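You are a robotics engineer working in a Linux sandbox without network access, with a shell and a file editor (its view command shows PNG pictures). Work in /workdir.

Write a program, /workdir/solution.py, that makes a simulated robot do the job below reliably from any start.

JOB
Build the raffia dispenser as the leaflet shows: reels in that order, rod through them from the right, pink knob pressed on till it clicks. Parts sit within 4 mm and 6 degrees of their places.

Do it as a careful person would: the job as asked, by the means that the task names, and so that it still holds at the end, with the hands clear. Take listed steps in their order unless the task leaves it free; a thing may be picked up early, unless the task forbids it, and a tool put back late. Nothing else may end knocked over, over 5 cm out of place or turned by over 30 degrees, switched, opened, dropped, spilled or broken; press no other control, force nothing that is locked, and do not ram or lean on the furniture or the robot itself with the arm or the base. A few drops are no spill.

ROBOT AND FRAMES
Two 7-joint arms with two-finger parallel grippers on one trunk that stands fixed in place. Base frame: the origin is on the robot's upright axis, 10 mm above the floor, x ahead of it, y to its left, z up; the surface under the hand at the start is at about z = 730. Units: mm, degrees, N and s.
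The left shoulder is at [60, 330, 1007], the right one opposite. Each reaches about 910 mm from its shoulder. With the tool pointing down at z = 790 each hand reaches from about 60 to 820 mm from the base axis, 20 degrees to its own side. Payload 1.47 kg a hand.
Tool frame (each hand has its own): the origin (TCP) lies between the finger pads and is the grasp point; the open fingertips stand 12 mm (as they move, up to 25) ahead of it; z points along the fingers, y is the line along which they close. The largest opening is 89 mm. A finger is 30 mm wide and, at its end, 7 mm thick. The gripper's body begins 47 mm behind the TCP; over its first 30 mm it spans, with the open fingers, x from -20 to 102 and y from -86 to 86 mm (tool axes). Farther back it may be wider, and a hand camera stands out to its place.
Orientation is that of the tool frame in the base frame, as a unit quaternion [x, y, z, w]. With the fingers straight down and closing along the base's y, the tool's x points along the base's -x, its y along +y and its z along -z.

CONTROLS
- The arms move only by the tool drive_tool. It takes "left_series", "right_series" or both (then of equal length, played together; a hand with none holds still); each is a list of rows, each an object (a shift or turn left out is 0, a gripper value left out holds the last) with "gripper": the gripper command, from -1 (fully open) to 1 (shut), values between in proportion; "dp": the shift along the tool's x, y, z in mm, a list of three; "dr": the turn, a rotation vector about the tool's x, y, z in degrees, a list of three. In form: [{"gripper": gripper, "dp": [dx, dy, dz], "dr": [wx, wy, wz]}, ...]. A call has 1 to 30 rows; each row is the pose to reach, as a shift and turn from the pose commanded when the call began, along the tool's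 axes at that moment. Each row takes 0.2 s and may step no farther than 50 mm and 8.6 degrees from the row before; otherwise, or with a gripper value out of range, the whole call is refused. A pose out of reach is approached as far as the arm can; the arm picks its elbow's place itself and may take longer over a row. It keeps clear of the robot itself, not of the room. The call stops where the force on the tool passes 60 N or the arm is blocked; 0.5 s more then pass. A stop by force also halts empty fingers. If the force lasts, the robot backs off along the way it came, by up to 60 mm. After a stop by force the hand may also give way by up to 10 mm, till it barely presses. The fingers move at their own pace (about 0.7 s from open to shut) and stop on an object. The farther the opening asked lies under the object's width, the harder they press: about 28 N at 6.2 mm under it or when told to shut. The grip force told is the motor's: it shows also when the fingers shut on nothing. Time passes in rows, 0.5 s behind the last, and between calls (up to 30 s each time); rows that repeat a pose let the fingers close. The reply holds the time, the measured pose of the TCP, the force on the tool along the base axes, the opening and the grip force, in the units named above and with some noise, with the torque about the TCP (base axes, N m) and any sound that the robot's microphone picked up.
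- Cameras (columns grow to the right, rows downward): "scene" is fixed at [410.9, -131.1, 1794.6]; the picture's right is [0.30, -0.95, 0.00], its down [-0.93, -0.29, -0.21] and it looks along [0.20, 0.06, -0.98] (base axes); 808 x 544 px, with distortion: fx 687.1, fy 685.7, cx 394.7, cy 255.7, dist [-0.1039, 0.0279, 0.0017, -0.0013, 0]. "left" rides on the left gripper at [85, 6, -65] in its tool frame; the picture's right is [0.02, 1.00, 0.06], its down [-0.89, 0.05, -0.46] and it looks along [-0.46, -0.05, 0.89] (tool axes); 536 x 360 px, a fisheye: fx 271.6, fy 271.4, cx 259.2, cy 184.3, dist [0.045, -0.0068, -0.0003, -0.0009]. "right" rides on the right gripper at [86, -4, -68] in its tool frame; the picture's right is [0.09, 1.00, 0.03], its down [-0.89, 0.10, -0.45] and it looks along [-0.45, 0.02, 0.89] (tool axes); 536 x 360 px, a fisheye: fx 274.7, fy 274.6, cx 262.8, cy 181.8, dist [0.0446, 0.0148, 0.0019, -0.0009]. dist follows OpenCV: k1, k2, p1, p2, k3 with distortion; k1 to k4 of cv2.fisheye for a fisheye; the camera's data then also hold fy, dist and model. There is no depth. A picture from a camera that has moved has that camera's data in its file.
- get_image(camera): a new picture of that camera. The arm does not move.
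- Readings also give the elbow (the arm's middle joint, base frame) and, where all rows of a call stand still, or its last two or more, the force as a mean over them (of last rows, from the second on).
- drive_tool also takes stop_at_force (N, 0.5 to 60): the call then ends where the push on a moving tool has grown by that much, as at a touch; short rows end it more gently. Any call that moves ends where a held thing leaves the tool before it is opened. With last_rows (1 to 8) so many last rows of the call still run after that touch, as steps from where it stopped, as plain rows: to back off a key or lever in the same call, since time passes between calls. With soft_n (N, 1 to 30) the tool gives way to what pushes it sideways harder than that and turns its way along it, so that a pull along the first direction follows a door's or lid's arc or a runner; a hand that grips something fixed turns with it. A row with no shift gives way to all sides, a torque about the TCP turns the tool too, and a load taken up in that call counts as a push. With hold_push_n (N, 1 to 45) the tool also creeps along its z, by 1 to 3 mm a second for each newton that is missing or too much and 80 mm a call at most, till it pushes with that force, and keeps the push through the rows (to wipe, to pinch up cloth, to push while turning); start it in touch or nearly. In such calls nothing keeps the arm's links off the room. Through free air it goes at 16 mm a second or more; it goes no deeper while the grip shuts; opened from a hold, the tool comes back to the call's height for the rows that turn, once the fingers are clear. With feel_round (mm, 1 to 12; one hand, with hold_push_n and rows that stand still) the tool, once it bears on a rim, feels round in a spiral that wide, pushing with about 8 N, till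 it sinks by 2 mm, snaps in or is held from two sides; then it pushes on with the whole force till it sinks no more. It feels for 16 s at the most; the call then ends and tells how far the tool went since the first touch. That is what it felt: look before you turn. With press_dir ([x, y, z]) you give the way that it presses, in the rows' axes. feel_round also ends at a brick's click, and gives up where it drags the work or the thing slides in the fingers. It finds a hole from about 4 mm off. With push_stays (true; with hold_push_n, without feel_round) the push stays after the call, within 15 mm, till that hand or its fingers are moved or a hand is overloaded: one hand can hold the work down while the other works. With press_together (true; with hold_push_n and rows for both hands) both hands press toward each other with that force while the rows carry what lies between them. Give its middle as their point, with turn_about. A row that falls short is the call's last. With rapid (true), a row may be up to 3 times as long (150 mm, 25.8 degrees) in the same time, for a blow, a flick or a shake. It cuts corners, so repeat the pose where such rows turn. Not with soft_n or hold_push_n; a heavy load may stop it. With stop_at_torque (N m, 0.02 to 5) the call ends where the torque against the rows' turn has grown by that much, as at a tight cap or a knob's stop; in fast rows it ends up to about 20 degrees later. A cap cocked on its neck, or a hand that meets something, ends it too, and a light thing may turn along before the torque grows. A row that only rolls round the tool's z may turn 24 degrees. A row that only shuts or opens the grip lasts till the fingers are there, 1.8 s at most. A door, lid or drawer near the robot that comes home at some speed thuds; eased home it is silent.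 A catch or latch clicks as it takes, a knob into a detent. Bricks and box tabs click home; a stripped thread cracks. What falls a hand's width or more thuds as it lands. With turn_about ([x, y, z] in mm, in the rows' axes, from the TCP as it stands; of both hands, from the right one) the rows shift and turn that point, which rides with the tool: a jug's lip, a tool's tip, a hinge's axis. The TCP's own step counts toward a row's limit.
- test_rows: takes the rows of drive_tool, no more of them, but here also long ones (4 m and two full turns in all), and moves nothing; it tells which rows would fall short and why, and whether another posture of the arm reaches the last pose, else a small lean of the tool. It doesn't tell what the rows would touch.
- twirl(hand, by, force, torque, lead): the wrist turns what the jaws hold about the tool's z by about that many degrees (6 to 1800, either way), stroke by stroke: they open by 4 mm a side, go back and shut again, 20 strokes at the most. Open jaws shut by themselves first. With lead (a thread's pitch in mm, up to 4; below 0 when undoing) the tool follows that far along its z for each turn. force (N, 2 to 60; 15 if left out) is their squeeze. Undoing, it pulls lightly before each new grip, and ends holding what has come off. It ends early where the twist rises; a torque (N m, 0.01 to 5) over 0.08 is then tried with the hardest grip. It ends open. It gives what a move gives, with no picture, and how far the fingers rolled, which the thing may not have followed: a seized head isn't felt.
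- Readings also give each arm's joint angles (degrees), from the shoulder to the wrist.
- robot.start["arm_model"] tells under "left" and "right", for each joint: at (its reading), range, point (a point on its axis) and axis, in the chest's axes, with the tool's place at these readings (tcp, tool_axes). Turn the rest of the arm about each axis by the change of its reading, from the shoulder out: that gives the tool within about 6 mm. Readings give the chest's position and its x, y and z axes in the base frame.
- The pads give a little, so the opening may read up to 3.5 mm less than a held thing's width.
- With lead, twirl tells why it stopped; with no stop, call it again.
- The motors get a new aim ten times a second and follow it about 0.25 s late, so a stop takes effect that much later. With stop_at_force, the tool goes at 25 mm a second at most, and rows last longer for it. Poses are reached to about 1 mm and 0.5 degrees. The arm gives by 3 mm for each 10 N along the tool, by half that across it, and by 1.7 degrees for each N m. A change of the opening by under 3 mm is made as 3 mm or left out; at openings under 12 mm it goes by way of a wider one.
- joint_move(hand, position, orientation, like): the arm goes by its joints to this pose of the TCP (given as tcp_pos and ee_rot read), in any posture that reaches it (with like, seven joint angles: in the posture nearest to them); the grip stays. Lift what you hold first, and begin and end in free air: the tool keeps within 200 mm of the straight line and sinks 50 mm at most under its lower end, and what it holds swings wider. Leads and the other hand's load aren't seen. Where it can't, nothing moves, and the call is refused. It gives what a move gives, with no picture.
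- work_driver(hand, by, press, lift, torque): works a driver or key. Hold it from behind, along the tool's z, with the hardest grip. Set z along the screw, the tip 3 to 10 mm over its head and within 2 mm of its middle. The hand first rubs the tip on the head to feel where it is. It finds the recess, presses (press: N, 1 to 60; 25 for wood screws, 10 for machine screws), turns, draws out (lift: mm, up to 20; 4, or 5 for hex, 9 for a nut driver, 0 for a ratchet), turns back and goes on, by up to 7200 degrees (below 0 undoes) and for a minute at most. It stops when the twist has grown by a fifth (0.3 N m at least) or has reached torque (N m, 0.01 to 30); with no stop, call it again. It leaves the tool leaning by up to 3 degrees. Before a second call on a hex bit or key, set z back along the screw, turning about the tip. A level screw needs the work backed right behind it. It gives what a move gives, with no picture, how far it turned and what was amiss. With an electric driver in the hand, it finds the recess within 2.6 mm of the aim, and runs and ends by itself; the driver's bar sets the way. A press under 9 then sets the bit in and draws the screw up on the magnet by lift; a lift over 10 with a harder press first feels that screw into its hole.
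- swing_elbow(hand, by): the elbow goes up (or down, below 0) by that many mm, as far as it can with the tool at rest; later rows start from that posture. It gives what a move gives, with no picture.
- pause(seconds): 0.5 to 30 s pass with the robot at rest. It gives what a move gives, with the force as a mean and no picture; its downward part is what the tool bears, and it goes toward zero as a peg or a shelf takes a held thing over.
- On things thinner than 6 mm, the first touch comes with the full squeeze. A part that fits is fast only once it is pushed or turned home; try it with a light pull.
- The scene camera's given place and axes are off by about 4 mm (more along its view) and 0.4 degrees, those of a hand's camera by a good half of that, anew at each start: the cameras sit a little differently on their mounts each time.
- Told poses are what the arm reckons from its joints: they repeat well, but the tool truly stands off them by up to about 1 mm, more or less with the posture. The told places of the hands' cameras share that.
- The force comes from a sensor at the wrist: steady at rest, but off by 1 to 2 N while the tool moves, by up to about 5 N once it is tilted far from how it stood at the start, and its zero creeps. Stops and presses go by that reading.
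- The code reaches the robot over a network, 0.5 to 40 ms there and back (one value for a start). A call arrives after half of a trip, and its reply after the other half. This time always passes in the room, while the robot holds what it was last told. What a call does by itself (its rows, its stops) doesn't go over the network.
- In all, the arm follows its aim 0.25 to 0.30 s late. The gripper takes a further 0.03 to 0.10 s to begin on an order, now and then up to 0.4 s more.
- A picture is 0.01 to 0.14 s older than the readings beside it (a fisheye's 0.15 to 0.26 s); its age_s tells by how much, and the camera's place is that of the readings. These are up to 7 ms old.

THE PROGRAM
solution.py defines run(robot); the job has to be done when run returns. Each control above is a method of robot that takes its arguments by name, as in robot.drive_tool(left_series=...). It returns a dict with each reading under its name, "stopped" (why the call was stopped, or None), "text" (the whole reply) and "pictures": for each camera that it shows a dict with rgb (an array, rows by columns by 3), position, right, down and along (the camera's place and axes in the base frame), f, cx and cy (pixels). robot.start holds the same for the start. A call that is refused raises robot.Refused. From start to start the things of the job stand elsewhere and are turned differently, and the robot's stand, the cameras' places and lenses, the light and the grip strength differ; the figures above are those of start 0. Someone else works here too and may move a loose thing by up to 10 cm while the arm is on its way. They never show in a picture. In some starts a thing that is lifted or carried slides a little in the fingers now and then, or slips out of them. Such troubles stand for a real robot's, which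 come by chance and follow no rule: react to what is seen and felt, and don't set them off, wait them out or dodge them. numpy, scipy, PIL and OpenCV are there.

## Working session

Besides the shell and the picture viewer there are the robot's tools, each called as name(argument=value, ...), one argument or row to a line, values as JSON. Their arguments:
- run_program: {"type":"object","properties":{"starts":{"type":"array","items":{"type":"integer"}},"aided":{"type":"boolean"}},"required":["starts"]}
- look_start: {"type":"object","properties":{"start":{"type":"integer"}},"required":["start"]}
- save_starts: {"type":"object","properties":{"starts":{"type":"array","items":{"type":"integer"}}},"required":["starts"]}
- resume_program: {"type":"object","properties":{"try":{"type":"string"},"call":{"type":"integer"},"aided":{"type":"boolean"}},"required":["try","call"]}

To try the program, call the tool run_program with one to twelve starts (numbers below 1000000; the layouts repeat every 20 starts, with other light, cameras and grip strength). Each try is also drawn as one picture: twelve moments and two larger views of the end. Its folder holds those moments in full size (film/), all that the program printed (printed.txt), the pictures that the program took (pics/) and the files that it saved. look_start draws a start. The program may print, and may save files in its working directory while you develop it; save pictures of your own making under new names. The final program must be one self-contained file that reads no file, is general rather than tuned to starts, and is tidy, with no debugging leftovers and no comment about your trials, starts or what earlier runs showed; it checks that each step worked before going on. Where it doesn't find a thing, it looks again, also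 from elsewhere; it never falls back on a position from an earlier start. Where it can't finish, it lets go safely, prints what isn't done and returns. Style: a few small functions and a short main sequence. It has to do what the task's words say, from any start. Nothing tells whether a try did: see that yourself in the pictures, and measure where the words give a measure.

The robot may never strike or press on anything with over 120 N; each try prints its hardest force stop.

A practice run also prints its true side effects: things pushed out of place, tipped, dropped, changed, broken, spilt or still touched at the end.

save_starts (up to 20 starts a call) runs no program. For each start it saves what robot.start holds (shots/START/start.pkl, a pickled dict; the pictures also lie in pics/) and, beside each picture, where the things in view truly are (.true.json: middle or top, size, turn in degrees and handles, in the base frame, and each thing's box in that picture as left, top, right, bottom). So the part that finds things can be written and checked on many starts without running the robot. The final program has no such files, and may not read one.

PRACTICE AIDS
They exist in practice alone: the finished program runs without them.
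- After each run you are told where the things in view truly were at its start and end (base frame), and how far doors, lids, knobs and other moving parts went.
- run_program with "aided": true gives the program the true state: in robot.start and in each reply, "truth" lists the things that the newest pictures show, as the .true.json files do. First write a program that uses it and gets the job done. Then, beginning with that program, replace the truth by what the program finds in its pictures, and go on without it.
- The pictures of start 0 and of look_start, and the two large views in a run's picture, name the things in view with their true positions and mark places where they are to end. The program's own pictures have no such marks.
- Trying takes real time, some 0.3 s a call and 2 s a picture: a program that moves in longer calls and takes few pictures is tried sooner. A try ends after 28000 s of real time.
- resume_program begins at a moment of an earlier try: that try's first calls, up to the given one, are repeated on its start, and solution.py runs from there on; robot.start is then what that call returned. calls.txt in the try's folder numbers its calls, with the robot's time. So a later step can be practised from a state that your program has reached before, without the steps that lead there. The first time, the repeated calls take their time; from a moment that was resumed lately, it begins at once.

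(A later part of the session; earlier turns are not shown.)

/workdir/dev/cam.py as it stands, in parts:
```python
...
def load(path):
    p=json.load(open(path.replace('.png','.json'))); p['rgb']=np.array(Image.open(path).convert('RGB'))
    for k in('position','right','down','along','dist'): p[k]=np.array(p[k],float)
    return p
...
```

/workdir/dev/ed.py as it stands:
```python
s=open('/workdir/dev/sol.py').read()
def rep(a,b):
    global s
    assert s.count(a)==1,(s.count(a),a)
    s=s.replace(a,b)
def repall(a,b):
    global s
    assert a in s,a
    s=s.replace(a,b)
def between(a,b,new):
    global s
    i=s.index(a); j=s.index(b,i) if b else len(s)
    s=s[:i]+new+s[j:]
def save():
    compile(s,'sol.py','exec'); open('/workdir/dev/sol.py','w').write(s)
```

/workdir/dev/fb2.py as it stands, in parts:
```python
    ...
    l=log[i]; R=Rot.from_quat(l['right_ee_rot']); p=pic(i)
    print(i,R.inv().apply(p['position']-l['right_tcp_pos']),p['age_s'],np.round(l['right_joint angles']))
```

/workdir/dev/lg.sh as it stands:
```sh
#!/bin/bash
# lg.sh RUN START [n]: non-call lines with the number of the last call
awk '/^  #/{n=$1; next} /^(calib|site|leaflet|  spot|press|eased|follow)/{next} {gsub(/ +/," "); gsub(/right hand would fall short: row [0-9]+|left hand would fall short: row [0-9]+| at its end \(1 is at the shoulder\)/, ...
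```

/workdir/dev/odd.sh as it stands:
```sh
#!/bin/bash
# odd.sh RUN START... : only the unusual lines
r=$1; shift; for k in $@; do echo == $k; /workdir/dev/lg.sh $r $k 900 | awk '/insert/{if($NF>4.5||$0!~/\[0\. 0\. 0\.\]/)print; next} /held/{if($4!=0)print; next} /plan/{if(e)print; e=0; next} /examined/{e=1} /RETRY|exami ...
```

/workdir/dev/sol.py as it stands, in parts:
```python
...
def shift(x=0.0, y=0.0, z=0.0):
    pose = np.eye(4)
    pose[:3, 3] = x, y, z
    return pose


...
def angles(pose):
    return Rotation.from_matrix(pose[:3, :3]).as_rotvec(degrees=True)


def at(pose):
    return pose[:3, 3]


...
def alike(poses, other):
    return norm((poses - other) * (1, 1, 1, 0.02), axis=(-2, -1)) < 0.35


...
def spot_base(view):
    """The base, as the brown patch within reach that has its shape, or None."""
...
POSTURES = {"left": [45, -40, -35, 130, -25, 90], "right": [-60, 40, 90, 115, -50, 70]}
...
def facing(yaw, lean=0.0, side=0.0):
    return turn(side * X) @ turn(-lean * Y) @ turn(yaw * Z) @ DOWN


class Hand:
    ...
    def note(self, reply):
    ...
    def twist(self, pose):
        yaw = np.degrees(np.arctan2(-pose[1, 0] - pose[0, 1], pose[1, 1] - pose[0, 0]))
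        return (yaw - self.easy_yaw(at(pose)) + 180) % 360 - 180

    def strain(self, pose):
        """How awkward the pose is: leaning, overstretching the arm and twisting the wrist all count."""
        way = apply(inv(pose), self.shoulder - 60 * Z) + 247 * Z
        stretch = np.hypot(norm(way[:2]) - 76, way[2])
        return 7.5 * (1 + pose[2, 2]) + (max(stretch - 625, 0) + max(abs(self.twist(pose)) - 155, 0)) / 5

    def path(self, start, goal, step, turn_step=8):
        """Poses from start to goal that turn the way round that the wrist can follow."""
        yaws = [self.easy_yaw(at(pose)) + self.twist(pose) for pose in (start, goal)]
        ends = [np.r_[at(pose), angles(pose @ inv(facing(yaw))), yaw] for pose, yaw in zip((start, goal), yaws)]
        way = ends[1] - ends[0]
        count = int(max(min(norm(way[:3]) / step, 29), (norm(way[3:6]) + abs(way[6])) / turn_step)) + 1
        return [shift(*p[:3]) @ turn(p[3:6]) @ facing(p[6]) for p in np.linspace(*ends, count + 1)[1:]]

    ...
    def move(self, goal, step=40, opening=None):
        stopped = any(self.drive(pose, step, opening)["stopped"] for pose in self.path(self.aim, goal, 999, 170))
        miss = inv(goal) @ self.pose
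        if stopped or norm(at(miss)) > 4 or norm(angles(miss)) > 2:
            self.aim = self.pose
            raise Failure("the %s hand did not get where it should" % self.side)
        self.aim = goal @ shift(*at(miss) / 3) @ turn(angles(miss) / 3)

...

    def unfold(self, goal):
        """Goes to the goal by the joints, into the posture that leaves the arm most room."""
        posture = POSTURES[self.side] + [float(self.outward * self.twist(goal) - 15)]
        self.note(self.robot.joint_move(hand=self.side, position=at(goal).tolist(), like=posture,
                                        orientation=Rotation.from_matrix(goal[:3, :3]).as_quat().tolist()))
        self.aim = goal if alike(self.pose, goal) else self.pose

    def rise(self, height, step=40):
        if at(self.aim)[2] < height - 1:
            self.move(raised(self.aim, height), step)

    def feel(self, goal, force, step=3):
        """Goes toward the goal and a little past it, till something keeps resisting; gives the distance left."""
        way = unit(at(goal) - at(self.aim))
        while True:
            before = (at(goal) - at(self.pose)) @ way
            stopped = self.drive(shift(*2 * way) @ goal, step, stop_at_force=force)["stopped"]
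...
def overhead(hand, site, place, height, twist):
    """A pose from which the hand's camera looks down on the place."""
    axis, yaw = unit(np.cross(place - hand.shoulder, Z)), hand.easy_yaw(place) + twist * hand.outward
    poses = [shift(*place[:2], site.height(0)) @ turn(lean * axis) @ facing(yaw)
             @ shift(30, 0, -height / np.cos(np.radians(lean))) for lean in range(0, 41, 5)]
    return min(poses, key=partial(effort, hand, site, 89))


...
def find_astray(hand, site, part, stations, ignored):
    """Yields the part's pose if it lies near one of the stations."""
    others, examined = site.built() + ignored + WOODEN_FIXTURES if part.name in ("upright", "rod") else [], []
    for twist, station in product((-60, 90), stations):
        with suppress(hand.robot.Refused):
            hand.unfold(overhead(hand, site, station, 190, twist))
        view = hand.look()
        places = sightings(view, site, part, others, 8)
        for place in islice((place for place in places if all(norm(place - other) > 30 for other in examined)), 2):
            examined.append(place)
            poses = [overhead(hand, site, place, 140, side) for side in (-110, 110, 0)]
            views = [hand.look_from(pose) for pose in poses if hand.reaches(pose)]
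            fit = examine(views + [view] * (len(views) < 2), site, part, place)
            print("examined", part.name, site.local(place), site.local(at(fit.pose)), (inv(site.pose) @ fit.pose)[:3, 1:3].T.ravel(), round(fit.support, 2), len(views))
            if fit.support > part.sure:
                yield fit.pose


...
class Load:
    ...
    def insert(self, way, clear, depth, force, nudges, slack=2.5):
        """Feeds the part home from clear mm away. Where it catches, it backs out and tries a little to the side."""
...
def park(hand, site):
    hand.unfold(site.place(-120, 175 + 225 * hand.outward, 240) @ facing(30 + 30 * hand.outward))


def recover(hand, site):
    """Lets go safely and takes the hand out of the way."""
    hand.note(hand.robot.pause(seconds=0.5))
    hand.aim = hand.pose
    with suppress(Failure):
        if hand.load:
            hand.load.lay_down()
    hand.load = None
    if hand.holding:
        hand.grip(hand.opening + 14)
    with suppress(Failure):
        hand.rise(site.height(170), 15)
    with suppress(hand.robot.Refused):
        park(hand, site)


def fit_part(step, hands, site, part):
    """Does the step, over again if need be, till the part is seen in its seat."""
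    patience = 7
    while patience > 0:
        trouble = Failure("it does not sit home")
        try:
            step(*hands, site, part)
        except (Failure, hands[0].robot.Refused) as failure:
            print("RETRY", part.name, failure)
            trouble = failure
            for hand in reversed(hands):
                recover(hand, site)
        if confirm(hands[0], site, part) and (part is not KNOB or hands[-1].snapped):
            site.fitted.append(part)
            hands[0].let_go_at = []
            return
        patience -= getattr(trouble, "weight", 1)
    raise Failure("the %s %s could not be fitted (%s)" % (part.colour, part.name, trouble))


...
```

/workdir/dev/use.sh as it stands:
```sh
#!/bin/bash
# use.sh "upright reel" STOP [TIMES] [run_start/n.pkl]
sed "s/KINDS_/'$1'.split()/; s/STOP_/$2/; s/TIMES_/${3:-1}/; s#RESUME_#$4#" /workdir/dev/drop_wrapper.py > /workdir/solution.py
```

run_program(
  starts=[200,201,202,203,204,205,206,207,208,209],
)

```text
start 200: the program ran to its end; ended at 3 s after 2 calls; force stops 0; side effects: none; picture: runs/025_start200/film.png
truly, at the start (base frame, mm): dispenser upright middle [727.0, 13.0, 778.0], turned 176.0 degrees; dispenser upright middle [732.0, 84.0, 778.0], turned 176.0 degrees; red raffia reel middle [570.0, 72.0, 767.0], turned -175.0 degrees; yellow raffia reel middle [562.0, -42.0, 767.0], turned -175.0 degrees; green raffia reel middle [578.0, 185.0, 767.0], turned -174.0 degrees; blue raffia reel middle [566.0, 15.0, 767.0], turned -175.0 degrees; purple raffia reel middle [574.0, 129.0, 767.0], turned -175.0 degrees; dispenser rod middle [535.0, -413.0, 758.0], turned -87.0 degrees; end knob middle [558.0, -96.0, 753.0], turned -94.0 degrees; raffia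 dispenser project board middle [633.0, -170.0, 743.0], turned -94.0 degrees; dispenser base middle [671.0, -173.0, 756.0], turned -94.0 degrees
truly, at the end (base frame, mm): dispenser upright middle [727.0, 13.0, 778.0], turned 176.0 degrees; dispenser upright middle [732.0, 84.0, 778.0], turned 176.0 degrees; red raffia reel middle [570.0, 72.0, 767.0], turned -175.0 degrees; yellow raffia reel middle [562.0, -42.0, 767.0], turned -175.0 degrees; green raffia reel middle [578.0, 185.0, 767.0], turned -174.0 degrees; blue raffia reel middle [566.0, 15.0, 767.0], turned -175.0 degrees; purple raffia reel middle [574.0, 129.0, 767.0], turned -175.0 degrees; dispenser rod middle [535.0, -413.0, 758.0], turned -87.0 degrees; end knob middle [558.0, -96.0, 753.0], turned -94.0 degrees; raffia dispenser project board middle [633.0, -170.0, 743.0], turned -94.0 degrees; dispenser base middle [671.0, -173.0, 756.0], turned -94.0 degrees
Not finished: it found no way there; nothing moved. Still to be fitted: upright, upright, reel, reel, reel, reel, reel, rod, knob.

start 201: the program ran to its end; ended at 431 s after 310 calls; force stops 0; side effects: none; picture: runs/025_start201/film.png
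truly, at the start (base frame, mm): dispenser upright middle [697.0, -1.0, 788.0], turned -180.0 degrees; dispenser upright middle [696.0, 74.0, 788.0], turned -180.0 degrees; red raffia reel middle [528.0, 49.0, 776.0], turned -178.0 degrees; yellow raffia reel middle [529.0, -63.0, 777.0], turned -93.0 degrees; green raffia reel middle [528.0, 167.0, 777.0], turned 97.0 degrees; blue raffia reel middle [528.0, -11.0, 776.0], turned -177.0 degrees; purple raffia reel middle [528.0, 108.0, 776.0], turned -179.0 degrees; dispenser rod middle [529.0, -459.0, 767.0], turned -66.0 degrees; end knob middle [529.0, -127.0, 762.0], turned -93.0 degrees; raffia dispenser project board middle [613.0, -198.0, 751.0], turned -90.0 degrees; dispenser base middle [652.0, -198.0, 765.0], turned -90.0 degrees
truly, at the end (base frame, mm): dispenser upright middle [652.0, -113.0, 788.0], turned -180.0 degrees; dispenser upright middle [653.0, -283.0, 788.0], turned -180.0 degrees; red raffia reel middle [652.0, -137.0, 792.0], turned 0.0 degrees; yellow raffia reel middle [652.0, -168.0, 792.0], turned 0.0 degrees; green raffia reel middle [653.0, -197.0, 792.0], turned -179.0 degrees; blue raffia reel middle [653.0, -228.0, 792.0], turned -174.0 degrees; purple raffia reel middle [653.0, -258.0, 792.0], turned -179.0 degrees; dispenser rod middle [653.0, -202.0, 792.0], turned -180.0 degrees; end knob middle [653.0, -94.0, 792.0], turned -180.0 degrees; dispenser base middle [653.0, -198.0, 765.0], turned -90.0 degrees; raffia dispenser project board middle [613.0, -198.0, 751.0], turned -90.0 degrees; yellow t-shirt middle [753.0, 358.0, 773.0], its own corners (two of the hem, then the upper outer ends) [[693.0, 333.0, 739.0], [744.0, 380.0, 739.0], [859.0, 347.0, 739.0], [778.0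, 319.0, 739.0]], the middle of its top edge [769.0, 336.0, 815.0], 17% lying open; raffia dispenser leaflet middle [929.0, -260.0, 871.0], turned -95.0 degrees

start 202: the program ran to its end; ended at 400 s after 306 calls; force stops 0; side effects: none; picture: runs/025_start202/film.png
truly, at the start (base frame, mm): dispenser upright middle [526.0, 21.0, 787.0], turned -173.0 degrees; dispenser upright middle [518.0, 93.0, 787.0], turned -173.0 degrees; red raffia reel middle [357.0, 50.0, 776.0], turned -55.0 degrees; yellow raffia reel middle [371.0, -65.0, 776.0], turned -55.0 degrees; green raffia reel middle [344.0, 165.0, 776.0], turned -54.0 degrees; blue raffia reel middle [364.0, -7.0, 776.0], turned -55.0 degrees; purple raffia reel middle [351.0, 108.0, 776.0], turned -54.0 degrees; dispenser rod middle [414.0, -442.0, 766.0], turned -38.0 degrees; end knob middle [377.0, -120.0, 761.0], turned -85.0 degrees; dispenser base middle [505.0, -176.0, 765.0], turned -83.0 degrees; raffia dispenser project board middle [467.0, -180.0, 751.0], turned -83.0 degrees; raffia dispenser leaflet middle [749.0, -176.0, 871.0], turned -80.0 degrees; yellow t-shirt middle [543.0, 389.0, 773.0], its own corners (two of the hem, then the upper outer ends) [[486.0, 357.0, 739.0], [531.0, 410.0, 739.0], [649.0, 390.0, 739.0], [572.0, 353.0, 739.0]], the middle of its top edge [561.0, 369.0, 815.0], 17% lying open
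truly, at the end (base frame, mm): dispenser upright middle [498.0, -91.0, 787.0], turned -174.0 degrees; dispenser upright middle [517.0, -256.0, 787.0], turned -174.0 degrees; red raffia reel middle [501.0, -115.0, 791.0], turned -171.0 degrees; yellow raffia reel middle [504.0, -144.0, 791.0], turned -171.0 degrees; green raffia reel middle [507.0, -175.0, 791.0], turned -169.0 degrees; blue raffia reel middle [510.0, -203.0, 791.0], turned -169.0 degrees; purple raffia reel middle [514.0, -233.0, 791.0], turned -169.0 degrees; dispenser rod middle [508.0, -178.0, 791.0], turned 6.0 degrees; end knob middle [496.0, -74.0, 791.0], turned 7.0 degrees; dispenser base middle [507.0, -174.0, 765.0], turned -84.0 degrees; raffia dispenser project board middle [467.0, -180.0, 751.0], turned -83.0 degrees; raffia dispenser leaflet middle [749.0, -176.0, 871.0], turned -80.0 degrees; yellow t-shirt middle [543.0, 389.0, 773.0], its own corners (two of the hem, then the upper outer ends) [[486.0, 357.0, 739.0], [531.0, 410.0, 739.0], [649.0, 390.0, 739.0], [572.0, 353.0, 739.0]], the middle of its top edge [561.0, 369.0, 815.0], 17% lying open

start 203: the program ran to its end; ended at 609 s after 426 calls; force stops 0; side effects: none; picture: runs/025_start203/film.png
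truly, at the start (base frame, mm): dispenser upright middle [526.0, 31.0, 785.0], turned -174.0 degrees; dispenser upright middle [518.0, 104.0, 785.0], turned -174.0 degrees; red raffia reel middle [356.0, 62.0, 774.0], turned -131.0 degrees; yellow raffia reel middle [369.0, -54.0, 774.0], turned 110.0 degrees; green raffia reel middle [344.0, 178.0, 774.0], turned -132.0 degrees; blue raffia reel middle [362.0, 4.0, 774.0], turned -131.0 degrees; purple raffia reel middle [350.0, 120.0, 774.0], turned -132.0 degrees; dispenser rod middle [410.0, -434.0, 764.0], turned -33.0 degrees; end knob middle [375.0, -110.0, 759.0], turned -85.0 degrees; dispenser base middle [503.0, -167.0, 763.0], turned -84.0 degrees; raffia dispenser project board middle [464.0, -171.0, 749.0], turned -84.0 degrees; yellow t-shirt middle [545.0, 397.0, 771.0], its own corners (two of the hem, then the upper outer ends) [[488.0, 366.0, 737.0], [533.0, 419.0, 737.0], [651.0, 398.0, 737.0], [573.0, 361.0, 737.0]], the middle of its top edge [563.0, 377.0, 813.0], 17% lying open; raffia dispenser leaflet middle [755.0, -50.0, 869.0], turned -92.0 degrees
truly, at the end (base frame, mm): dispenser upright middle [494.0, -83.0, 785.0], turned -174.0 degrees; dispenser upright middle [512.0, -249.0, 785.0], turned -174.0 degrees; red raffia reel middle [497.0, -107.0, 789.0], turned 6.0 degrees; yellow raffia reel middle [500.0, -137.0, 789.0], turned 6.0 degrees; green raffia reel middle [503.0, -167.0, 789.0], turned -166.0 degrees; blue raffia reel middle [506.0, -196.0, 789.0], turned -167.0 degrees; purple raffia reel middle [510.0, -225.0, 789.0], turned 6.0 degrees; dispenser rod middle [504.0, -170.0, 789.0], turned -174.0 degrees; end knob middle [492.0, -65.0, 789.0], turned 6.0 degrees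; dispenser base middle [503.0, -166.0, 763.0], turned -84.0 degrees; raffia dispenser project board middle [464.0, -171.0, 749.0], turned -84.0 degrees; raffia dispenser leaflet middle [755.0, -50.0, 869.0], turned -92.0 degrees; yellow t-shirt middle [545.0, 397.0, 771.0], its own corners (two of the hem, then the upper outer ends) [[488.0, 366.0, 737.0], [533.0, 419.0, 737.0], [651.0, 398.0, 737.0], [573.0, 361.0, 737.0]], the middle of its top edge [563.0, 377.0, 813.0], 17% lying open

start 204: the program ran to its end; ended at 375 s after 286 calls; force stops 0; side effects: none; picture: runs/025_start204/film.png
truly, at the start (base frame, mm): dispenser upright middle [525.0, 116.0, 790.0], turned -176.0 degrees; dispenser upright middle [520.0, 186.0, 790.0], turned -176.0 degrees; red raffia reel middle [363.0, 152.0, 779.0], turned -126.0 degrees; yellow raffia reel middle [371.0, 41.0, 779.0], turned -127.0 degrees; green raffia reel middle [356.0, 264.0, 779.0], turned -124.0 degrees; blue raffia reel middle [367.0, 96.0, 779.0], turned -126.0 degrees; purple raffia reel middle [360.0, 208.0, 779.0], turned -125.0 degrees; dispenser rod middle [396.0, -325.0, 770.0], turned -80.0 degrees; end knob middle [375.0, -13.0, 765.0], turned -86.0 degrees; dispenser base middle [495.0, -72.0, 769.0], turned -86.0 degrees; raffia dispenser project board middle [458.0, -75.0, 755.0], turned -86.0 degrees; yellow t-shirt middle [562.0, 490.0, 778.0], its own corners (two of the hem, then the upper outer ends) [[503.0, 461.0, 744.0], [551.0, 511.0, 744.0], [668.0, 486.0, 744.0], [588.0, 452.0, 744.0]], the middle of its top edge [579.0, 469.0, 820.0], 17% lying open; raffia dispenser leaflet middle [787.0, -136.0, 876.0], turned -74.0 degrees
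truly, at the end (base frame, mm): dispenser upright middle [491.0, 7.0, 790.0], turned -176.0 degrees; dispenser upright middle [501.0, -152.0, 790.0], turned -176.0 degrees; red raffia reel middle [492.0, -15.0, 794.0], turned -166.0 degrees; yellow raffia reel middle [494.0, -45.0, 794.0], turned -166.0 degrees; green raffia reel middle [496.0, -73.0, 794.0], turned -166.0 degrees; blue raffia reel middle [498.0, -101.0, 794.0], turned -167.0 degrees; purple raffia reel middle [500.0, -130.0, 794.0], turned 4.0 degrees; dispenser rod middle [496.0, -76.0, 794.0], turned -176.0 degrees; end knob middle [489.0, 25.0, 794.0], turned 5.0 degrees; dispenser base middle [496.0, -73.0, 769.0], turned -86.0 degrees; raffia dispenser project board middle [458.0, -75.0, 755.0], turned -86.0 degrees; yellow t-shirt middle [562.0, 490.0, 778.0], its own corners (two of the hem, then the upper outer ends) [[503.0, 461.0, 744.0], [551.0, 511.0, 744.0], [668.0, 486.0, 744.0], [588.0, 452.0, 744.0]], the middle of its top edge [579.0, 469.0, 820.0], 17% lying open; raffia dispenser leaflet middle [787.0, -136.0, 876.0], turned -74.0 degrees

start 205: the program ran to its end; ended at 408 s after 308 calls; force stops 0; side effects: none; picture: runs/025_start205/film.png
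truly, at the start (base frame, mm): dispenser upright middle [646.0, 21.0, 790.0], turned -176.0 degrees; dispenser upright middle [641.0, 94.0, 790.0], turned -176.0 degrees; red raffia reel middle [476.0, 59.0, 778.0], turned -166.0 degrees; yellow raffia reel middle [484.0, -59.0, 778.0], turned -166.0 degrees; green raffia reel middle [468.0, 176.0, 778.0], turned -165.0 degrees; blue raffia reel middle [480.0, 0.0, 778.0], turned -166.0 degrees; purple raffia reel middle [472.0, 117.0, 778.0], turned -165.0 degrees; dispenser rod middle [509.0, -444.0, 768.0], turned -80.0 degrees; end knob middle [487.0, -116.0, 764.0], turned -86.0 degrees; raffia dispenser project board middle [575.0, -181.0, 753.0], turned -86.0 degrees; dispenser base middle [614.0, -178.0, 767.0], turned -86.0 degrees; yellow t-shirt middle [680.0, 384.0, 775.0], its own corners (two of the hem, then the upper outer ends) [[622.0, 355.0, 741.0], [669.0, 405.0, 741.0], [786.0, 380.0, 741.0], [706.0, 346.0, 741.0]], the middle of its top edge [697.0, 363.0, 817.0], 17% lying open
truly, at the end (base frame, mm): dispenser upright middle [609.0, -94.0, 790.0], turned -177.0 degrees; dispenser upright middle [618.0, -262.0, 790.0], turned -177.0 degrees; red raffia reel middle [610.0, -119.0, 794.0], turned 3.0 degrees; yellow raffia reel middle [612.0, -148.0, 794.0], turned 3.0 degrees; green raffia reel middle [613.0, -177.0, 794.0], turned 3.0 degrees; blue raffia reel middle [615.0, -208.0, 794.0], turned -177.0 degrees; purple raffia reel middle [617.0, -238.0, 794.0], turned 3.0 degrees; dispenser rod middle [614.0, -182.0, 794.0], turned -177.0 degrees; end knob middle [608.0, -75.0, 794.0], turned 3.0 degrees; dispenser base middle [613.0, -178.0, 767.0], turned -87.0 degrees; raffia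 dispenser project board middle [575.0, -181.0, 753.0], turned -86.0 degrees; raffia dispenser leaflet middle [901.0, -98.0, 873.0], turned -73.0 degrees; yellow t-shirt middle [680.0, 384.0, 775.0], its own corners (two of the hem, then the upper outer ends) [[622.0, 355.0, 741.0], [669.0, 405.0, 741.0], [786.0, 380.0, 741.0], [706.0, 346.0, 741.0]], the middle of its top edge [697.0, 363.0, 817.0], 17% lying open

start 206: the program ran to its end; ended at 455 s after 349 calls; force stops 0; side effects: none; picture: runs/025_start206/film.png
truly, at the start (base frame, mm): dispenser upright middle [661.0, 14.0, 785.0], turned 179.0 degrees; dispenser upright middle [662.0, 87.0, 785.0], turned 179.0 degrees; red raffia reel middle [497.0, 65.0, 774.0], turned -160.0 degrees; yellow raffia reel middle [495.0, -52.0, 774.0], turned -164.0 degrees; green raffia reel middle [498.0, 182.0, 774.0], turned -154.0 degrees; blue raffia reel middle [496.0, 7.0, 774.0], turned -162.0 degrees; purple raffia reel middle [497.0, 123.0, 774.0], turned -157.0 degrees; dispenser rod middle [490.0, -434.0, 764.0], turned -84.0 degrees; end knob middle [494.0, -101.0, 760.0], turned -178.0 degrees; dispenser base middle [615.0, -180.0, 763.0], turned -91.0 degrees; raffia dispenser project board middle [576.0, -179.0, 749.0], turned -91.0 degrees; raffia dispenser leaflet middle [845.0, -142.0, 869.0], turned -90.0 degrees; yellow t-shirt middle [724.0, 375.0, 771.0], its own corners (two of the hem, then the upper outer ends) [[664.0, 351.0, 738.0], [715.0, 398.0, 738.0], [830.0, 363.0, 738.0], [748.0, 336.0, 737.0]], the middle of its top edge [740.0, 353.0, 813.0], 17% lying open
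truly, at the end (base frame, mm): dispenser upright middle [617.0, -95.0, 785.0], turned 179.0 degrees; dispenser upright middle [614.0, -262.0, 785.0], turned 179.0 degrees; red raffia reel middle [616.0, -119.0, 790.0], turned 179.0 degrees; yellow raffia reel middle [616.0, -149.0, 790.0], turned -1.0 degrees; green raffia reel middle [615.0, -179.0, 790.0], turned -1.0 degrees; blue raffia reel middle [615.0, -209.0, 790.0], turned -1.0 degrees; purple raffia reel middle [614.0, -237.0, 790.0], turned 179.0 degrees; dispenser rod middle [616.0, -182.0, 790.0], turned -1.0 degrees; end knob middle [617.0, -76.0, 790.0], turned -1.0 degrees; dispenser base middle [615.0, -178.0, 763.0], turned -91.0 degrees; raffia dispenser project board middle [577.0, -179.0, 749.0], turned -91.0 degrees; raffia dispenser leaflet middle [845.0, -142.0, 869.0], turned -90.0 degrees; yellow t-shirt middle [724.0, 375.0, 771.0], its own corners (two of the hem, then the upper outer ends) [[664.0, 351.0, 738.0], [715.0, 398.0, 738.0], [830.0, 363.0, 738.0], [748.0, 336.0, 737.0]], the middle of its top edge [740.0, 353.0, 813.0], 17% lying open

start 207: the program ran to its end; ended at 403 s after 304 calls; force stops 0; side effects: none; picture: runs/025_start207/film.png
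truly, at the start (base frame, mm): dispenser upright middle [566.0, -27.0, 783.0], turned -180.0 degrees; dispenser upright middle [565.0, 45.0, 783.0], turned -180.0 degrees; red raffia reel middle [401.0, 20.0, 772.0], turned -36.0 degrees; yellow raffia reel middle [401.0, -96.0, 772.0], turned -38.0 degrees; green raffia reel middle [400.0, 136.0, 772.0], turned -34.0 degrees; blue raffia reel middle [401.0, -38.0, 772.0], turned -37.0 degrees; purple raffia reel middle [401.0, 78.0, 772.0], turned -35.0 degrees; dispenser rod middle [403.0, -476.0, 763.0], turned -45.0 degrees; end knob middle [402.0, -152.0, 758.0], turned -81.0 degrees; dispenser base middle [523.0, -221.0, 761.0], turned -90.0 degrees; raffia dispenser project board middle [484.0, -221.0, 747.0], turned -90.0 degrees; yellow t-shirt middle [623.0, 336.0, 770.0], its own corners (two of the hem, then the upper outer ends) [[563.0, 311.0, 736.0], [613.0, 358.0, 736.0], [729.0, 325.0, 736.0], [648.0, 296.0, 736.0]], the middle of its top edge [639.0, 314.0, 811.0], 17% lying open; raffia dispenser leaflet middle [805.0, -221.0, 867.0], turned -90.0 degrees
truly, at the end (base frame, mm): dispenser upright middle [524.0, -137.0, 783.0], turned 180.0 degrees; dispenser upright middle [524.0, -303.0, 783.0], turned 180.0 degrees; red raffia reel middle [524.0, -160.0, 788.0], turned -172.0 degrees; yellow raffia reel middle [524.0, -191.0, 788.0], turned -172.0 degrees; green raffia reel middle [524.0, -220.0, 788.0], turned -172.0 degrees; blue raffia reel middle [524.0, -250.0, 788.0], turned -172.0 degrees; purple raffia reel middle [524.0, -279.0, 788.0], turned -172.0 degrees; dispenser rod middle [524.0, -224.0, 788.0], turned 180.0 degrees; end knob middle [524.0, -118.0, 788.0], turned 0.0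 degrees; dispenser base middle [524.0, -220.0, 761.0], turned -90.0 degrees; raffia dispenser project board middle [485.0, -221.0, 747.0], turned -90.0 degrees; raffia dispenser leaflet middle [805.0, -221.0, 867.0], turned -90.0 degrees; yellow t-shirt middle [623.0, 336.0, 770.0], its own corners (two of the hem, then the upper outer ends) [[563.0, 311.0, 736.0], [613.0, 358.0, 736.0], [729.0, 325.0, 736.0], [648.0, 296.0, 736.0]], the middle of its top edge [639.0, 314.0, 811.0], 17% lying open

start 208: the program ran to its end; ended at 374 s after 280 calls; force stops 0; side effects: none; picture: runs/025_start208/film.png
truly, at the start (base frame, mm): dispenser upright middle [565.0, 1.0, 790.0], turned 179.0 degrees; dispenser upright middle [566.0, 70.0, 790.0], turned 179.0 degrees; red raffia reel middle [407.0, 49.0, 779.0], turned -2.0 degrees; yellow raffia reel middle [406.0, -62.0, 779.0], turned -3.0 degrees; green raffia reel middle [409.0, 161.0, 779.0], turned -2.0 degrees; blue raffia reel middle [407.0, -6.0, 779.0], turned -2.0 degrees; purple raffia reel middle [408.0, 114.0, 779.0], turned -9.0 degrees; dispenser rod middle [400.0, -428.0, 770.0], turned -31.0 degrees; end knob middle [405.0, -116.0, 765.0], turned -94.0 degrees; dispenser base middle [520.0, -185.0, 768.0], turned -91.0 degrees; raffia dispenser project board middle [483.0, -184.0, 755.0], turned -91.0 degrees; raffia dispenser leaflet middle [804.0, -130.0, 875.0], turned -84.0 degrees; yellow t-shirt middle [632.0, 370.0, 778.0], its own corners (two of the hem, then the upper outer ends) [[572.0, 346.0, 744.0], [623.0, 392.0, 744.0], [738.0, 357.0, 744.0], [656.0, 330.0, 744.0]], the middle of its top edge [648.0, 348.0, 819.0], 17% lying open
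truly, at the end (base frame, mm): dispenser upright middle [522.0, -104.0, 790.0], turned 179.0 degrees; dispenser upright middle [519.0, -264.0, 790.0], turned 179.0 degrees; red raffia reel middle [521.0, -127.0, 794.0], turned 179.0 degrees; yellow raffia reel middle [521.0, -156.0, 794.0], turned -1.0 degrees; green raffia reel middle [521.0, -185.0, 794.0], turned -1.0 degrees; blue raffia reel middle [520.0, -212.0, 794.0], turned -1.0 degrees; purple raffia reel middle [520.0, -241.0, 794.0], turned -4.0 degrees; dispenser rod middle [521.0, -188.0, 794.0], turned -1.0 degrees; end knob middle [523.0, -86.0, 794.0], turned -1.0 degrees; dispenser base middle [521.0, -184.0, 768.0], turned -91.0 degrees; raffia dispenser project board middle [483.0, -184.0, 755.0], turned -91.0 degrees; raffia dispenser leaflet middle [804.0, -130.0, 875.0], turned -84.0 degrees; yellow t-shirt middle [632.0, 370.0, 778.0], its own corners (two of the hem, then the upper outer ends) [[572.0, 346.0, 744.0], [623.0, 392.0, 744.0], [738.0, 357.0, 744.0], [656.0, 330.0, 744.0]], the middle of its top edge [648.0, 348.0, 819.0], 17% lying open

start 209: the program ran to its end; ended at 626 s after 428 calls; force stops 0; side effects: none; picture: runs/025_start209/film.png
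truly, at the start (base frame, mm): dispenser upright middle [641.0, 17.0, 783.0], turned -176.0 degrees; dispenser upright middle [636.0, 91.0, 783.0], turned -176.0 degrees; red raffia reel middle [470.0, 55.0, 772.0], turned -172.0 degrees; yellow raffia reel middle [478.0, -63.0, 772.0], turned 111.0 degrees; green raffia reel middle [461.0, 174.0, 772.0], turned -174.0 degrees; blue raffia reel middle [474.0, -4.0, 772.0], turned -169.0 degrees; purple raffia reel middle [465.0, 114.0, 772.0], turned -173.0 degrees; dispenser rod middle [505.0, -451.0, 762.0], turned -30.0 degrees; end knob middle [482.0, -120.0, 757.0], turned -86.0 degrees; raffia dispenser project board middle [570.0, -186.0, 746.0], turned -86.0 degrees; dispenser base middle [610.0, -183.0, 760.0], turned -86.0 degrees
truly, at the end (base frame, mm): dispenser upright middle [606.0, -97.0, 783.0], turned -176.0 degrees; dispenser upright middle [617.0, -266.0, 783.0], turned -176.0 degrees; red raffia reel middle [608.0, -121.0, 787.0], turned -169.0 degrees; yellow raffia reel middle [610.0, -151.0, 787.0], turned -169.0 degrees; green raffia reel middle [612.0, -182.0, 787.0], turned -169.0 degrees; blue raffia reel middle [613.0, -211.0, 787.0], turned -168.0 degrees; purple raffia reel middle [615.0, -242.0, 787.0], turned 12.0 degrees; dispenser rod middle [612.0, -186.0, 787.0], turned 4.0 degrees; end knob middle [605.0, -78.0, 787.0], turned 52.0 degrees; dispenser base middle [612.0, -181.0, 760.0], turned -86.0 degrees; raffia dispenser project board middle [571.0, -186.0, 746.0], turned -86.0 degrees; raffia dispenser leaflet middle [887.0, -113.0, 866.0], turned -97.0 degrees; yellow t-shirt middle [673.0, 379.0, 768.0], its own corners (two of the hem, then the upper outer ends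) [[615.0, 350.0, 734.0], [662.0, 401.0, 734.0], [779.0, 376.0, 734.0], [700.0, 342.0, 734.0]], the middle of its top edge [690.0, 358.0, 810.0], 17% lying open
```

```bash
cd /workdir; cat runs/025_start200/calls.txt; ls runs/025_start200 runs/025_start200/pics; cat runs/025_start200/pics/*right*.json | head -40; grep -l REFUSED runs/*/out.txt | head; grep -h REFUSED runs/*/out.txt | sort | uniq -c
```

```text
1 2.6 s joint_move
runs/025_start200:
calls.txt
film
film.png
pics
printed.txt
solution.py

runs/025_start200/pics:
000_left.json
000_left.png
000_right.json
000_right.png
000_scene.json
000_scene.png
{"position": [337.9, -181.1, 1075.7], "right": [0.0877, 0.9948, 0.052], "down": [0.852, -0.1019, 0.5136], "along": [0.5162, -0.0008, -0.8565], "f": 266.2, "cx": 266.2, "cy": 180.3, "fy": 266.0, "dist": [0.0426, 0.0087, 0.0015, 0.0003], "model": "fisheye", "age_s": 0.189}
```

View /workdir/runs/025_start209/film.png

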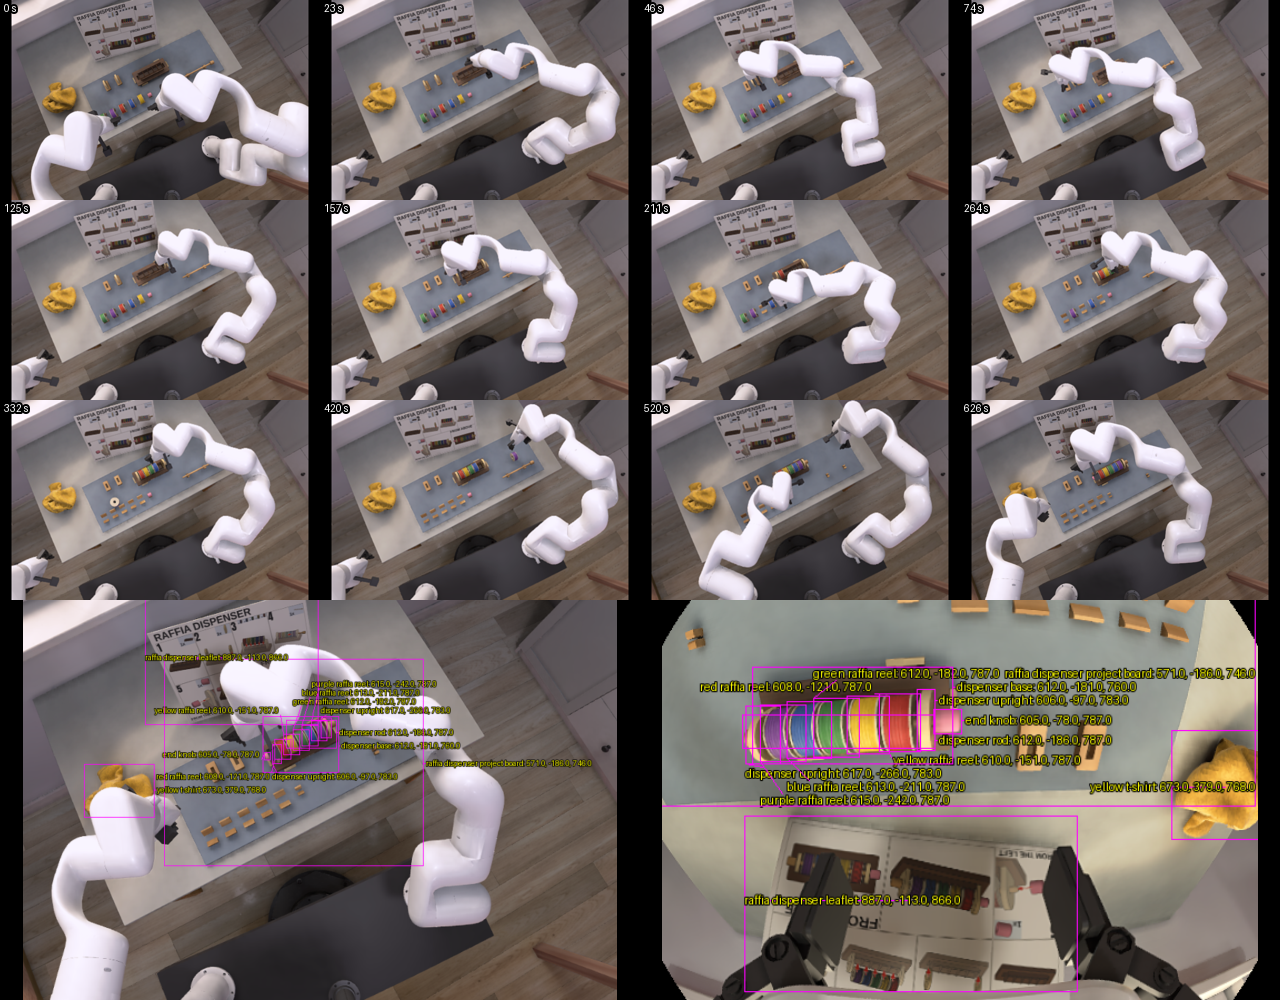

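save_starts(
  starts=[200],
)

```text
shots/200: start.pkl, pics/000_scene.true.json, pics/000_right.true.json, pics/000_left.true.json
```

```bash
cd /workdir/dev; cat > t32.py <<'E'
from rl import *
for k in 200,0:
    st=pickle.load(open('/workdir/shots/%d/start.pkl'%k,'rb')); R=Hand(types.SimpleNamespace(start=st),'right')
    f=spot_base(R.first_view); g=f.pose@shift(-30,0,230)@facing(0,10)
    print(at(f.pose),angles(f.pose),f.scale,f.support,at(g),R.strain(g),R.twist(g),st['right_joint angles'],st['right_tcp_pos'])
import glob
for d in sorted(glob.glob('/workdir/runs/02[2-4]*/out.txt'))+sorted(glob.glob('/workdir/runs/01[2-7]*/out.txt')):
    print(d[14:26],[l.split(' F')[0][11:]+l[l.index(' j['):].strip() for l in open(d) if l.startswith('  #2 joint')])
E
python t32.py
```

```text
calibrated right 1.0
[ 660.33 -173.54  762.  ] [ 0.   0.  -4.2] 0.9192787615938123 0.8356164383561644 [ 630.41 -171.34  992.  ] 0.11394185240843985 130.2439621268676 [66.1, -21.9, -38.7, 126.5, -14.3, 71.6, -146.0] [423.0, -186.6, 1010.1]
calibrated right 0.9722222222222222
[ 660.95 -174.85  762.  ] [ 0.    0.   -3.97] 0.9197120920450386 0.7534246575342466 [ 631.02 -172.77  992.  ] 0.11394185240844151 130.64112385510794 [65.4, -26.1, -37.7, 124.6, -16.0, 77.1, -145.7] [415.6, -204.0, 1037.7]
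022_start101 ['t5.7 r [619.6,-196.6,992.4]j[-48,37,81,98,-44,70,-138]']
022_start103 ['t6.0 r [471.7,-167.8,992.1]j[-79,38,116,126,-43,68,-132]']
022_start104 ['t5.1 r [465.8,-74.8,992.6]j[-58,32,105,119,-41,68,-121]']
022_start106 ['t6.1 r [581.9,-181.3,991.8]j[-55,35,88,105,-44,70,-135]']
022_start108 ['t6.7 r [491.1,-185.1,992.6]j[-78,37,112,124,-43,69,-128]']
022_start112 ['t5.8 r [634.7,-177.1,992.2]j[-41,39,76,93,-44,72,-142]']
022_start113 ['t6.8 r [487.6,-185.8,992.0]j[-79,37,113,124,-43,69,-126]']
022_start94/ ['t6.3 r [407.8,-123.2,992.5]j[-60,60,120,130,-59,89,-100]']
022_start96/ ['t7.5 r [446.2,-243.5,992.3]j[-85,60,122,133,-56,83,-128]']
022_start97/ ['t5.6 r [588.0,-176.5,992.7]j[-51,35,86,103,-44,70,-128]']
023_start120 ['t6.0 r [632.0,-171.4,992.4]j[-40,38,76,92,-45,72,-133]']
023_start62/ ['t6.5 r [475.1,-178.6,992.2]j[-81,38,116,126,-43,69,-134]']
023_start63/ ['t7.6 r [470.6,-171.2,991.7]j[-80,38,116,127,-43,68,-132]']
023_start71/ ['t9.2 r [432.3,-284.3,992.2]j[-85,72,125,135,-62,96,-116]']
024_start121 ['t6.9 r [620.2,-198.1,992.3]j[-48,37,81,98,-44,70,-139]']
024_start127 ['t8.6 r [489.7,-223.0,992.0]j[-86,39,115,126,-43,69,-133]']
024_start130 ['t7.5 r [402.9,-183.1,992.6]j[-76,61,125,136,-55,86,-112]']
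024_start139 ['t7.3 r [604.9,-169.4,992.2]j[-47,37,82,99,-44,70,-137]']
012_start22/ ['t5.9 r [505.4,-177.9,992.2]j[-78,39,112,126,-49,64,-132]']
012_start25/ ['t6.2 r [609.6,-165.3,992.8]j[-50,39,86,104,-50,66,-135]']
012_start26/ ['t5.0 r [608.4,-172.0,992.7]j[-51,37,86,104,-50,66,-131]']
012_start27/ ['t6.2 r [520.0,-220.9,992.3]j[-82,39,111,125,-49,65,-131]']
012_start28/ ['t6.7 r [520.2,-184.8,991.7]j[-76,37,109,123,-49,65,-126]']
012_start29/ ['t5.7 r [598.5,-171.4,992.2]j[-54,38,89,107,-50,66,-134]']
012_start33/ ['t5.8 r [519.7,-185.5,992.1]j[-76,36,109,123,-48,65,-125]']
012_start35/ ['t6.6 r [453.5,-300.1,992.1]j[-90,70,124,136,-65,89,-120]']
012_start36/ ['t7.6 r [476.9,-243.5,992.0]j[-82,62,119,132,-62,81,-127]']
012_start37/ ['t5.4 r [620.2,-176.7,992.6]j[-48,36,82,101,-50,67,-126]']
012_start38/ ['t6.4 r [494.5,-210.8,992.4]j[-86,41,116,129,-49,65,-132]']
012_start39/ ['t6.2 r [636.7,-173.0,992.3]j[-45,40,81,98,-51,67,-136]']
014_start41/ ['t6.2 r [653.3,-197.5,992.2]j[-45,41,79,95,-51,68,-137]']
014_start43/ ['t6.9 r [502.7,-166.2,992.2]j[-76,38,112,125,-49,65,-130]']
014_start45/ ['t6.9 r [613.7,-179.4,992.3]j[-52,39,87,103,-51,66,-137]']
014_start47/ ['t8.3 r [519.9,-220.4,991.9]j[-83,39,111,125,-49,64,-131]']
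014_start50/ ['t6.8 r [434.0,-182.5,992.4]j[-76,60,123,135,-61,83,-112]']
014_start56/ ['t7.0 r [477.7,-242.7,992.7]j[-82,62,119,132,-62,81,-127]']
015_start0/o ['t6.0 r [661.2,-175.4,992.1]j[-38,40,74,91,-50,69,-132]']
015_start15/ ['t7.1 r [453.6,-301.6,992.4]j[-90,70,124,136,-65,89,-120]']
015_start22/ ['t6.5 r [505.5,-176.7,992.1]j[-78,39,112,125,-49,64,-132]']
015_start39/ ['t6.1 r [636.0,-172.6,992.0]j[-45,40,81,98,-51,67,-136]']
016_start61/ ['t6.1 r [651.9,-200.2,992.0]j[-46,41,80,95,-51,68,-137]']
016_start62/ ['t7.1 r [504.3,-175.0,992.2]j[-78,39,112,126,-49,64,-132]']
016_start63/ ['t7.3 r [500.9,-168.6,992.4]j[-76,39,112,125,-49,65,-130]']
016_start65/ ['t6.4 r [614.5,-178.1,992.1]j[-52,39,86,103,-51,67,-136]']
016_start70/ ['t6.5 r [433.5,-184.2,992.9]j[-76,60,123,135,-60,83,-113]']
016_start71/ ['t7.2 r [461.3,-288.9,992.4]j[-87,69,123,135,-66,89,-118]']
017_start80/ ['t5.7 r [663.5,-176.7,992.4]j[-37,39,73,91,-49,68,-133]']
017_start82/ ['t7.0 r [504.1,-175.2,991.9]j[-79,37,112,126,-47,63,-132]']
017_start94/ ['t6.7 r [437.2,-123.8,992.4]j[-80,36,123,132,-46,66,-113]']
```

```bash
cd /workdir; cat > solution.py <<'E'
import sys; sys.path.insert(0,'/workdir/dev')
from sol import *
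def run(robot):
    R,L=Hand(robot,'right'),Hand(robot,'left'); home=R.pose.copy(); j0=robot.start['right_joint angles']
    fit=spot_base(R.first_view); L.unfold(shift(320, at(fit.pose)[1] + 600, 1060) @ facing(45))
    g=fit.pose@shift(-30,0,230)@facing(0,10); out=[]
    def back(p): 
        R.note(robot.joint_move(hand='right',position=at(p).tolist(),orientation=[0,1,0,0],like=j0)); R.aim=R.pose
    for name,up,goal in [('same',0,g),('same',0,g),('same',0,g),('lift40',0,shift(-40,0,40)@g),('lift80',0,shift(-80,0,80)@g),('up30',30,g),('up30+40',30,shift(-40,0,40)@g),('down20',-20,g),('down20+40',-20,shift(-40,0,40)@g),('up60+80',60,shift(-80,0,80)@g)]:
        R.move(shift(z=up)@home)
        try: R.unfold(goal); out.append(name+':ok')
        except robot.Refused as e: out.append(name+':NO'); continue
        for z in 60,90,120:
            try: back(shift(z=z)@home); break
            except robot.Refused: out.append('back:NO')
    print(*out)
E
```

```text
(no output)
```

run_program(
  starts=[200],
  aided=true,
)

```text
start 200: the program ran to its end; ended at 74 s after 31 calls; force stops 0; side effects: none; picture: runs/027_start200/film.png
truly, at the start (base frame, mm): dispenser upright middle [727.0, 13.0, 778.0], turned 176.0 degrees; dispenser upright middle [732.0, 84.0, 778.0], turned 176.0 degrees; red raffia reel middle [570.0, 72.0, 767.0], turned -175.0 degrees; yellow raffia reel middle [562.0, -42.0, 767.0], turned -175.0 degrees; green raffia reel middle [578.0, 185.0, 767.0], turned -174.0 degrees; blue raffia reel middle [566.0, 15.0, 767.0], turned -175.0 degrees; purple raffia reel middle [574.0, 129.0, 767.0], turned -175.0 degrees; dispenser rod middle [535.0, -413.0, 758.0], turned -87.0 degrees; end knob middle [558.0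, -96.0, 753.0], turned -94.0 degrees; raffia dispenser project board middle [633.0, -170.0, 743.0], turned -94.0 degrees; dispenser base middle [671.0, -173.0, 756.0], turned -94.0 degrees
truly, at the end (base frame, mm): dispenser upright middle [727.0, 13.0, 778.0], turned 176.0 degrees; dispenser upright middle [732.0, 84.0, 778.0], turned 176.0 degrees; red raffia reel middle [570.0, 72.0, 767.0], turned -175.0 degrees; yellow raffia reel middle [562.0, -42.0, 767.0], turned -175.0 degrees; green raffia reel middle [578.0, 185.0, 767.0], turned -174.0 degrees; blue raffia reel middle [566.0, 15.0, 767.0], turned -175.0 degrees; purple raffia reel middle [574.0, 129.0, 767.0], turned -175.0 degrees; dispenser rod middle [535.0, -413.0, 758.0], turned -87.0 degrees; end knob middle [558.0, -96.0, 753.0], turned -94.0 degrees; raffia dispenser project board middle [633.0, -170.0, 743.0], turned -94.0 degrees; dispenser base middle [671.0, -173.0, 756.0], turned -94.0 degrees
calibrated right 1.0
calibrated left 0.8194444444444444
same:ok same:ok same:ok lift40:ok lift80:ok up30:ok up30+40:ok down20:ok down20+40:ok up60+80:ok
```

```bash
cd /workdir/dev; cat > e.py <<'E'
from ed import *
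between('    def unfold(self','    def rise(','''    def unfold(self, goal):
        """Goes to the goal by the joints, into the posture that leaves the arm most room; if need be by a detour."""
        posture = POSTURES[self.side] + [float(self.outward * self.twist(goal) - 15)]
        orientation = Rotation.from_matrix(goal[:3, :3]).as_quat().tolist()
        for detour in 0, 15, 40, 80:
            with suppress(self.robot.Refused):
                way_point = shift(-detour, 0, detour) @ goal
                self.note(self.robot.joint_move(hand=self.side, position=at(way_point).tolist(),
                                                orientation=orientation, like=posture))
                self.aim = way_point if alike(self.pose, way_point) else self.pose
                break
            self.rise(at(self.aim)[2] + 10)
        if not np.allclose(self.aim, goal):
            self.move(goal)

''')
rep('''        with suppress(hand.robot.Refused):
            hand.unfold(overhead(''','''        with suppress(Failure):
            hand.unfold(overhead(''')
rep('''    with suppress(hand.robot.Refused):
        park(hand, site)''','''    with suppress(Failure):
        park(hand, site)''')
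save()
E
python e.py; grep -n "Refused" sol.py
```

```text
469:        except self.robot.Refused:
499:            with suppress(self.robot.Refused):
1130:        except (Failure, hands[0].robot.Refused) as failure:
1162:    except (Failure, robot.Refused) as failure:
```

```bash
cd /workdir/dev; cat > e.py <<'E'
from ed import *
rep('''            print("RETRY", part.name, failure)
''','''            print("Trouble with the %s %s: %s." % (part.colour, part.name, failure))
''')
save()
E
python e.py; sed -i 's/RETRY/Trouble/' drop_wrapper.py odd.sh; ./use.sh reel 7
```

```text
(no output)
```

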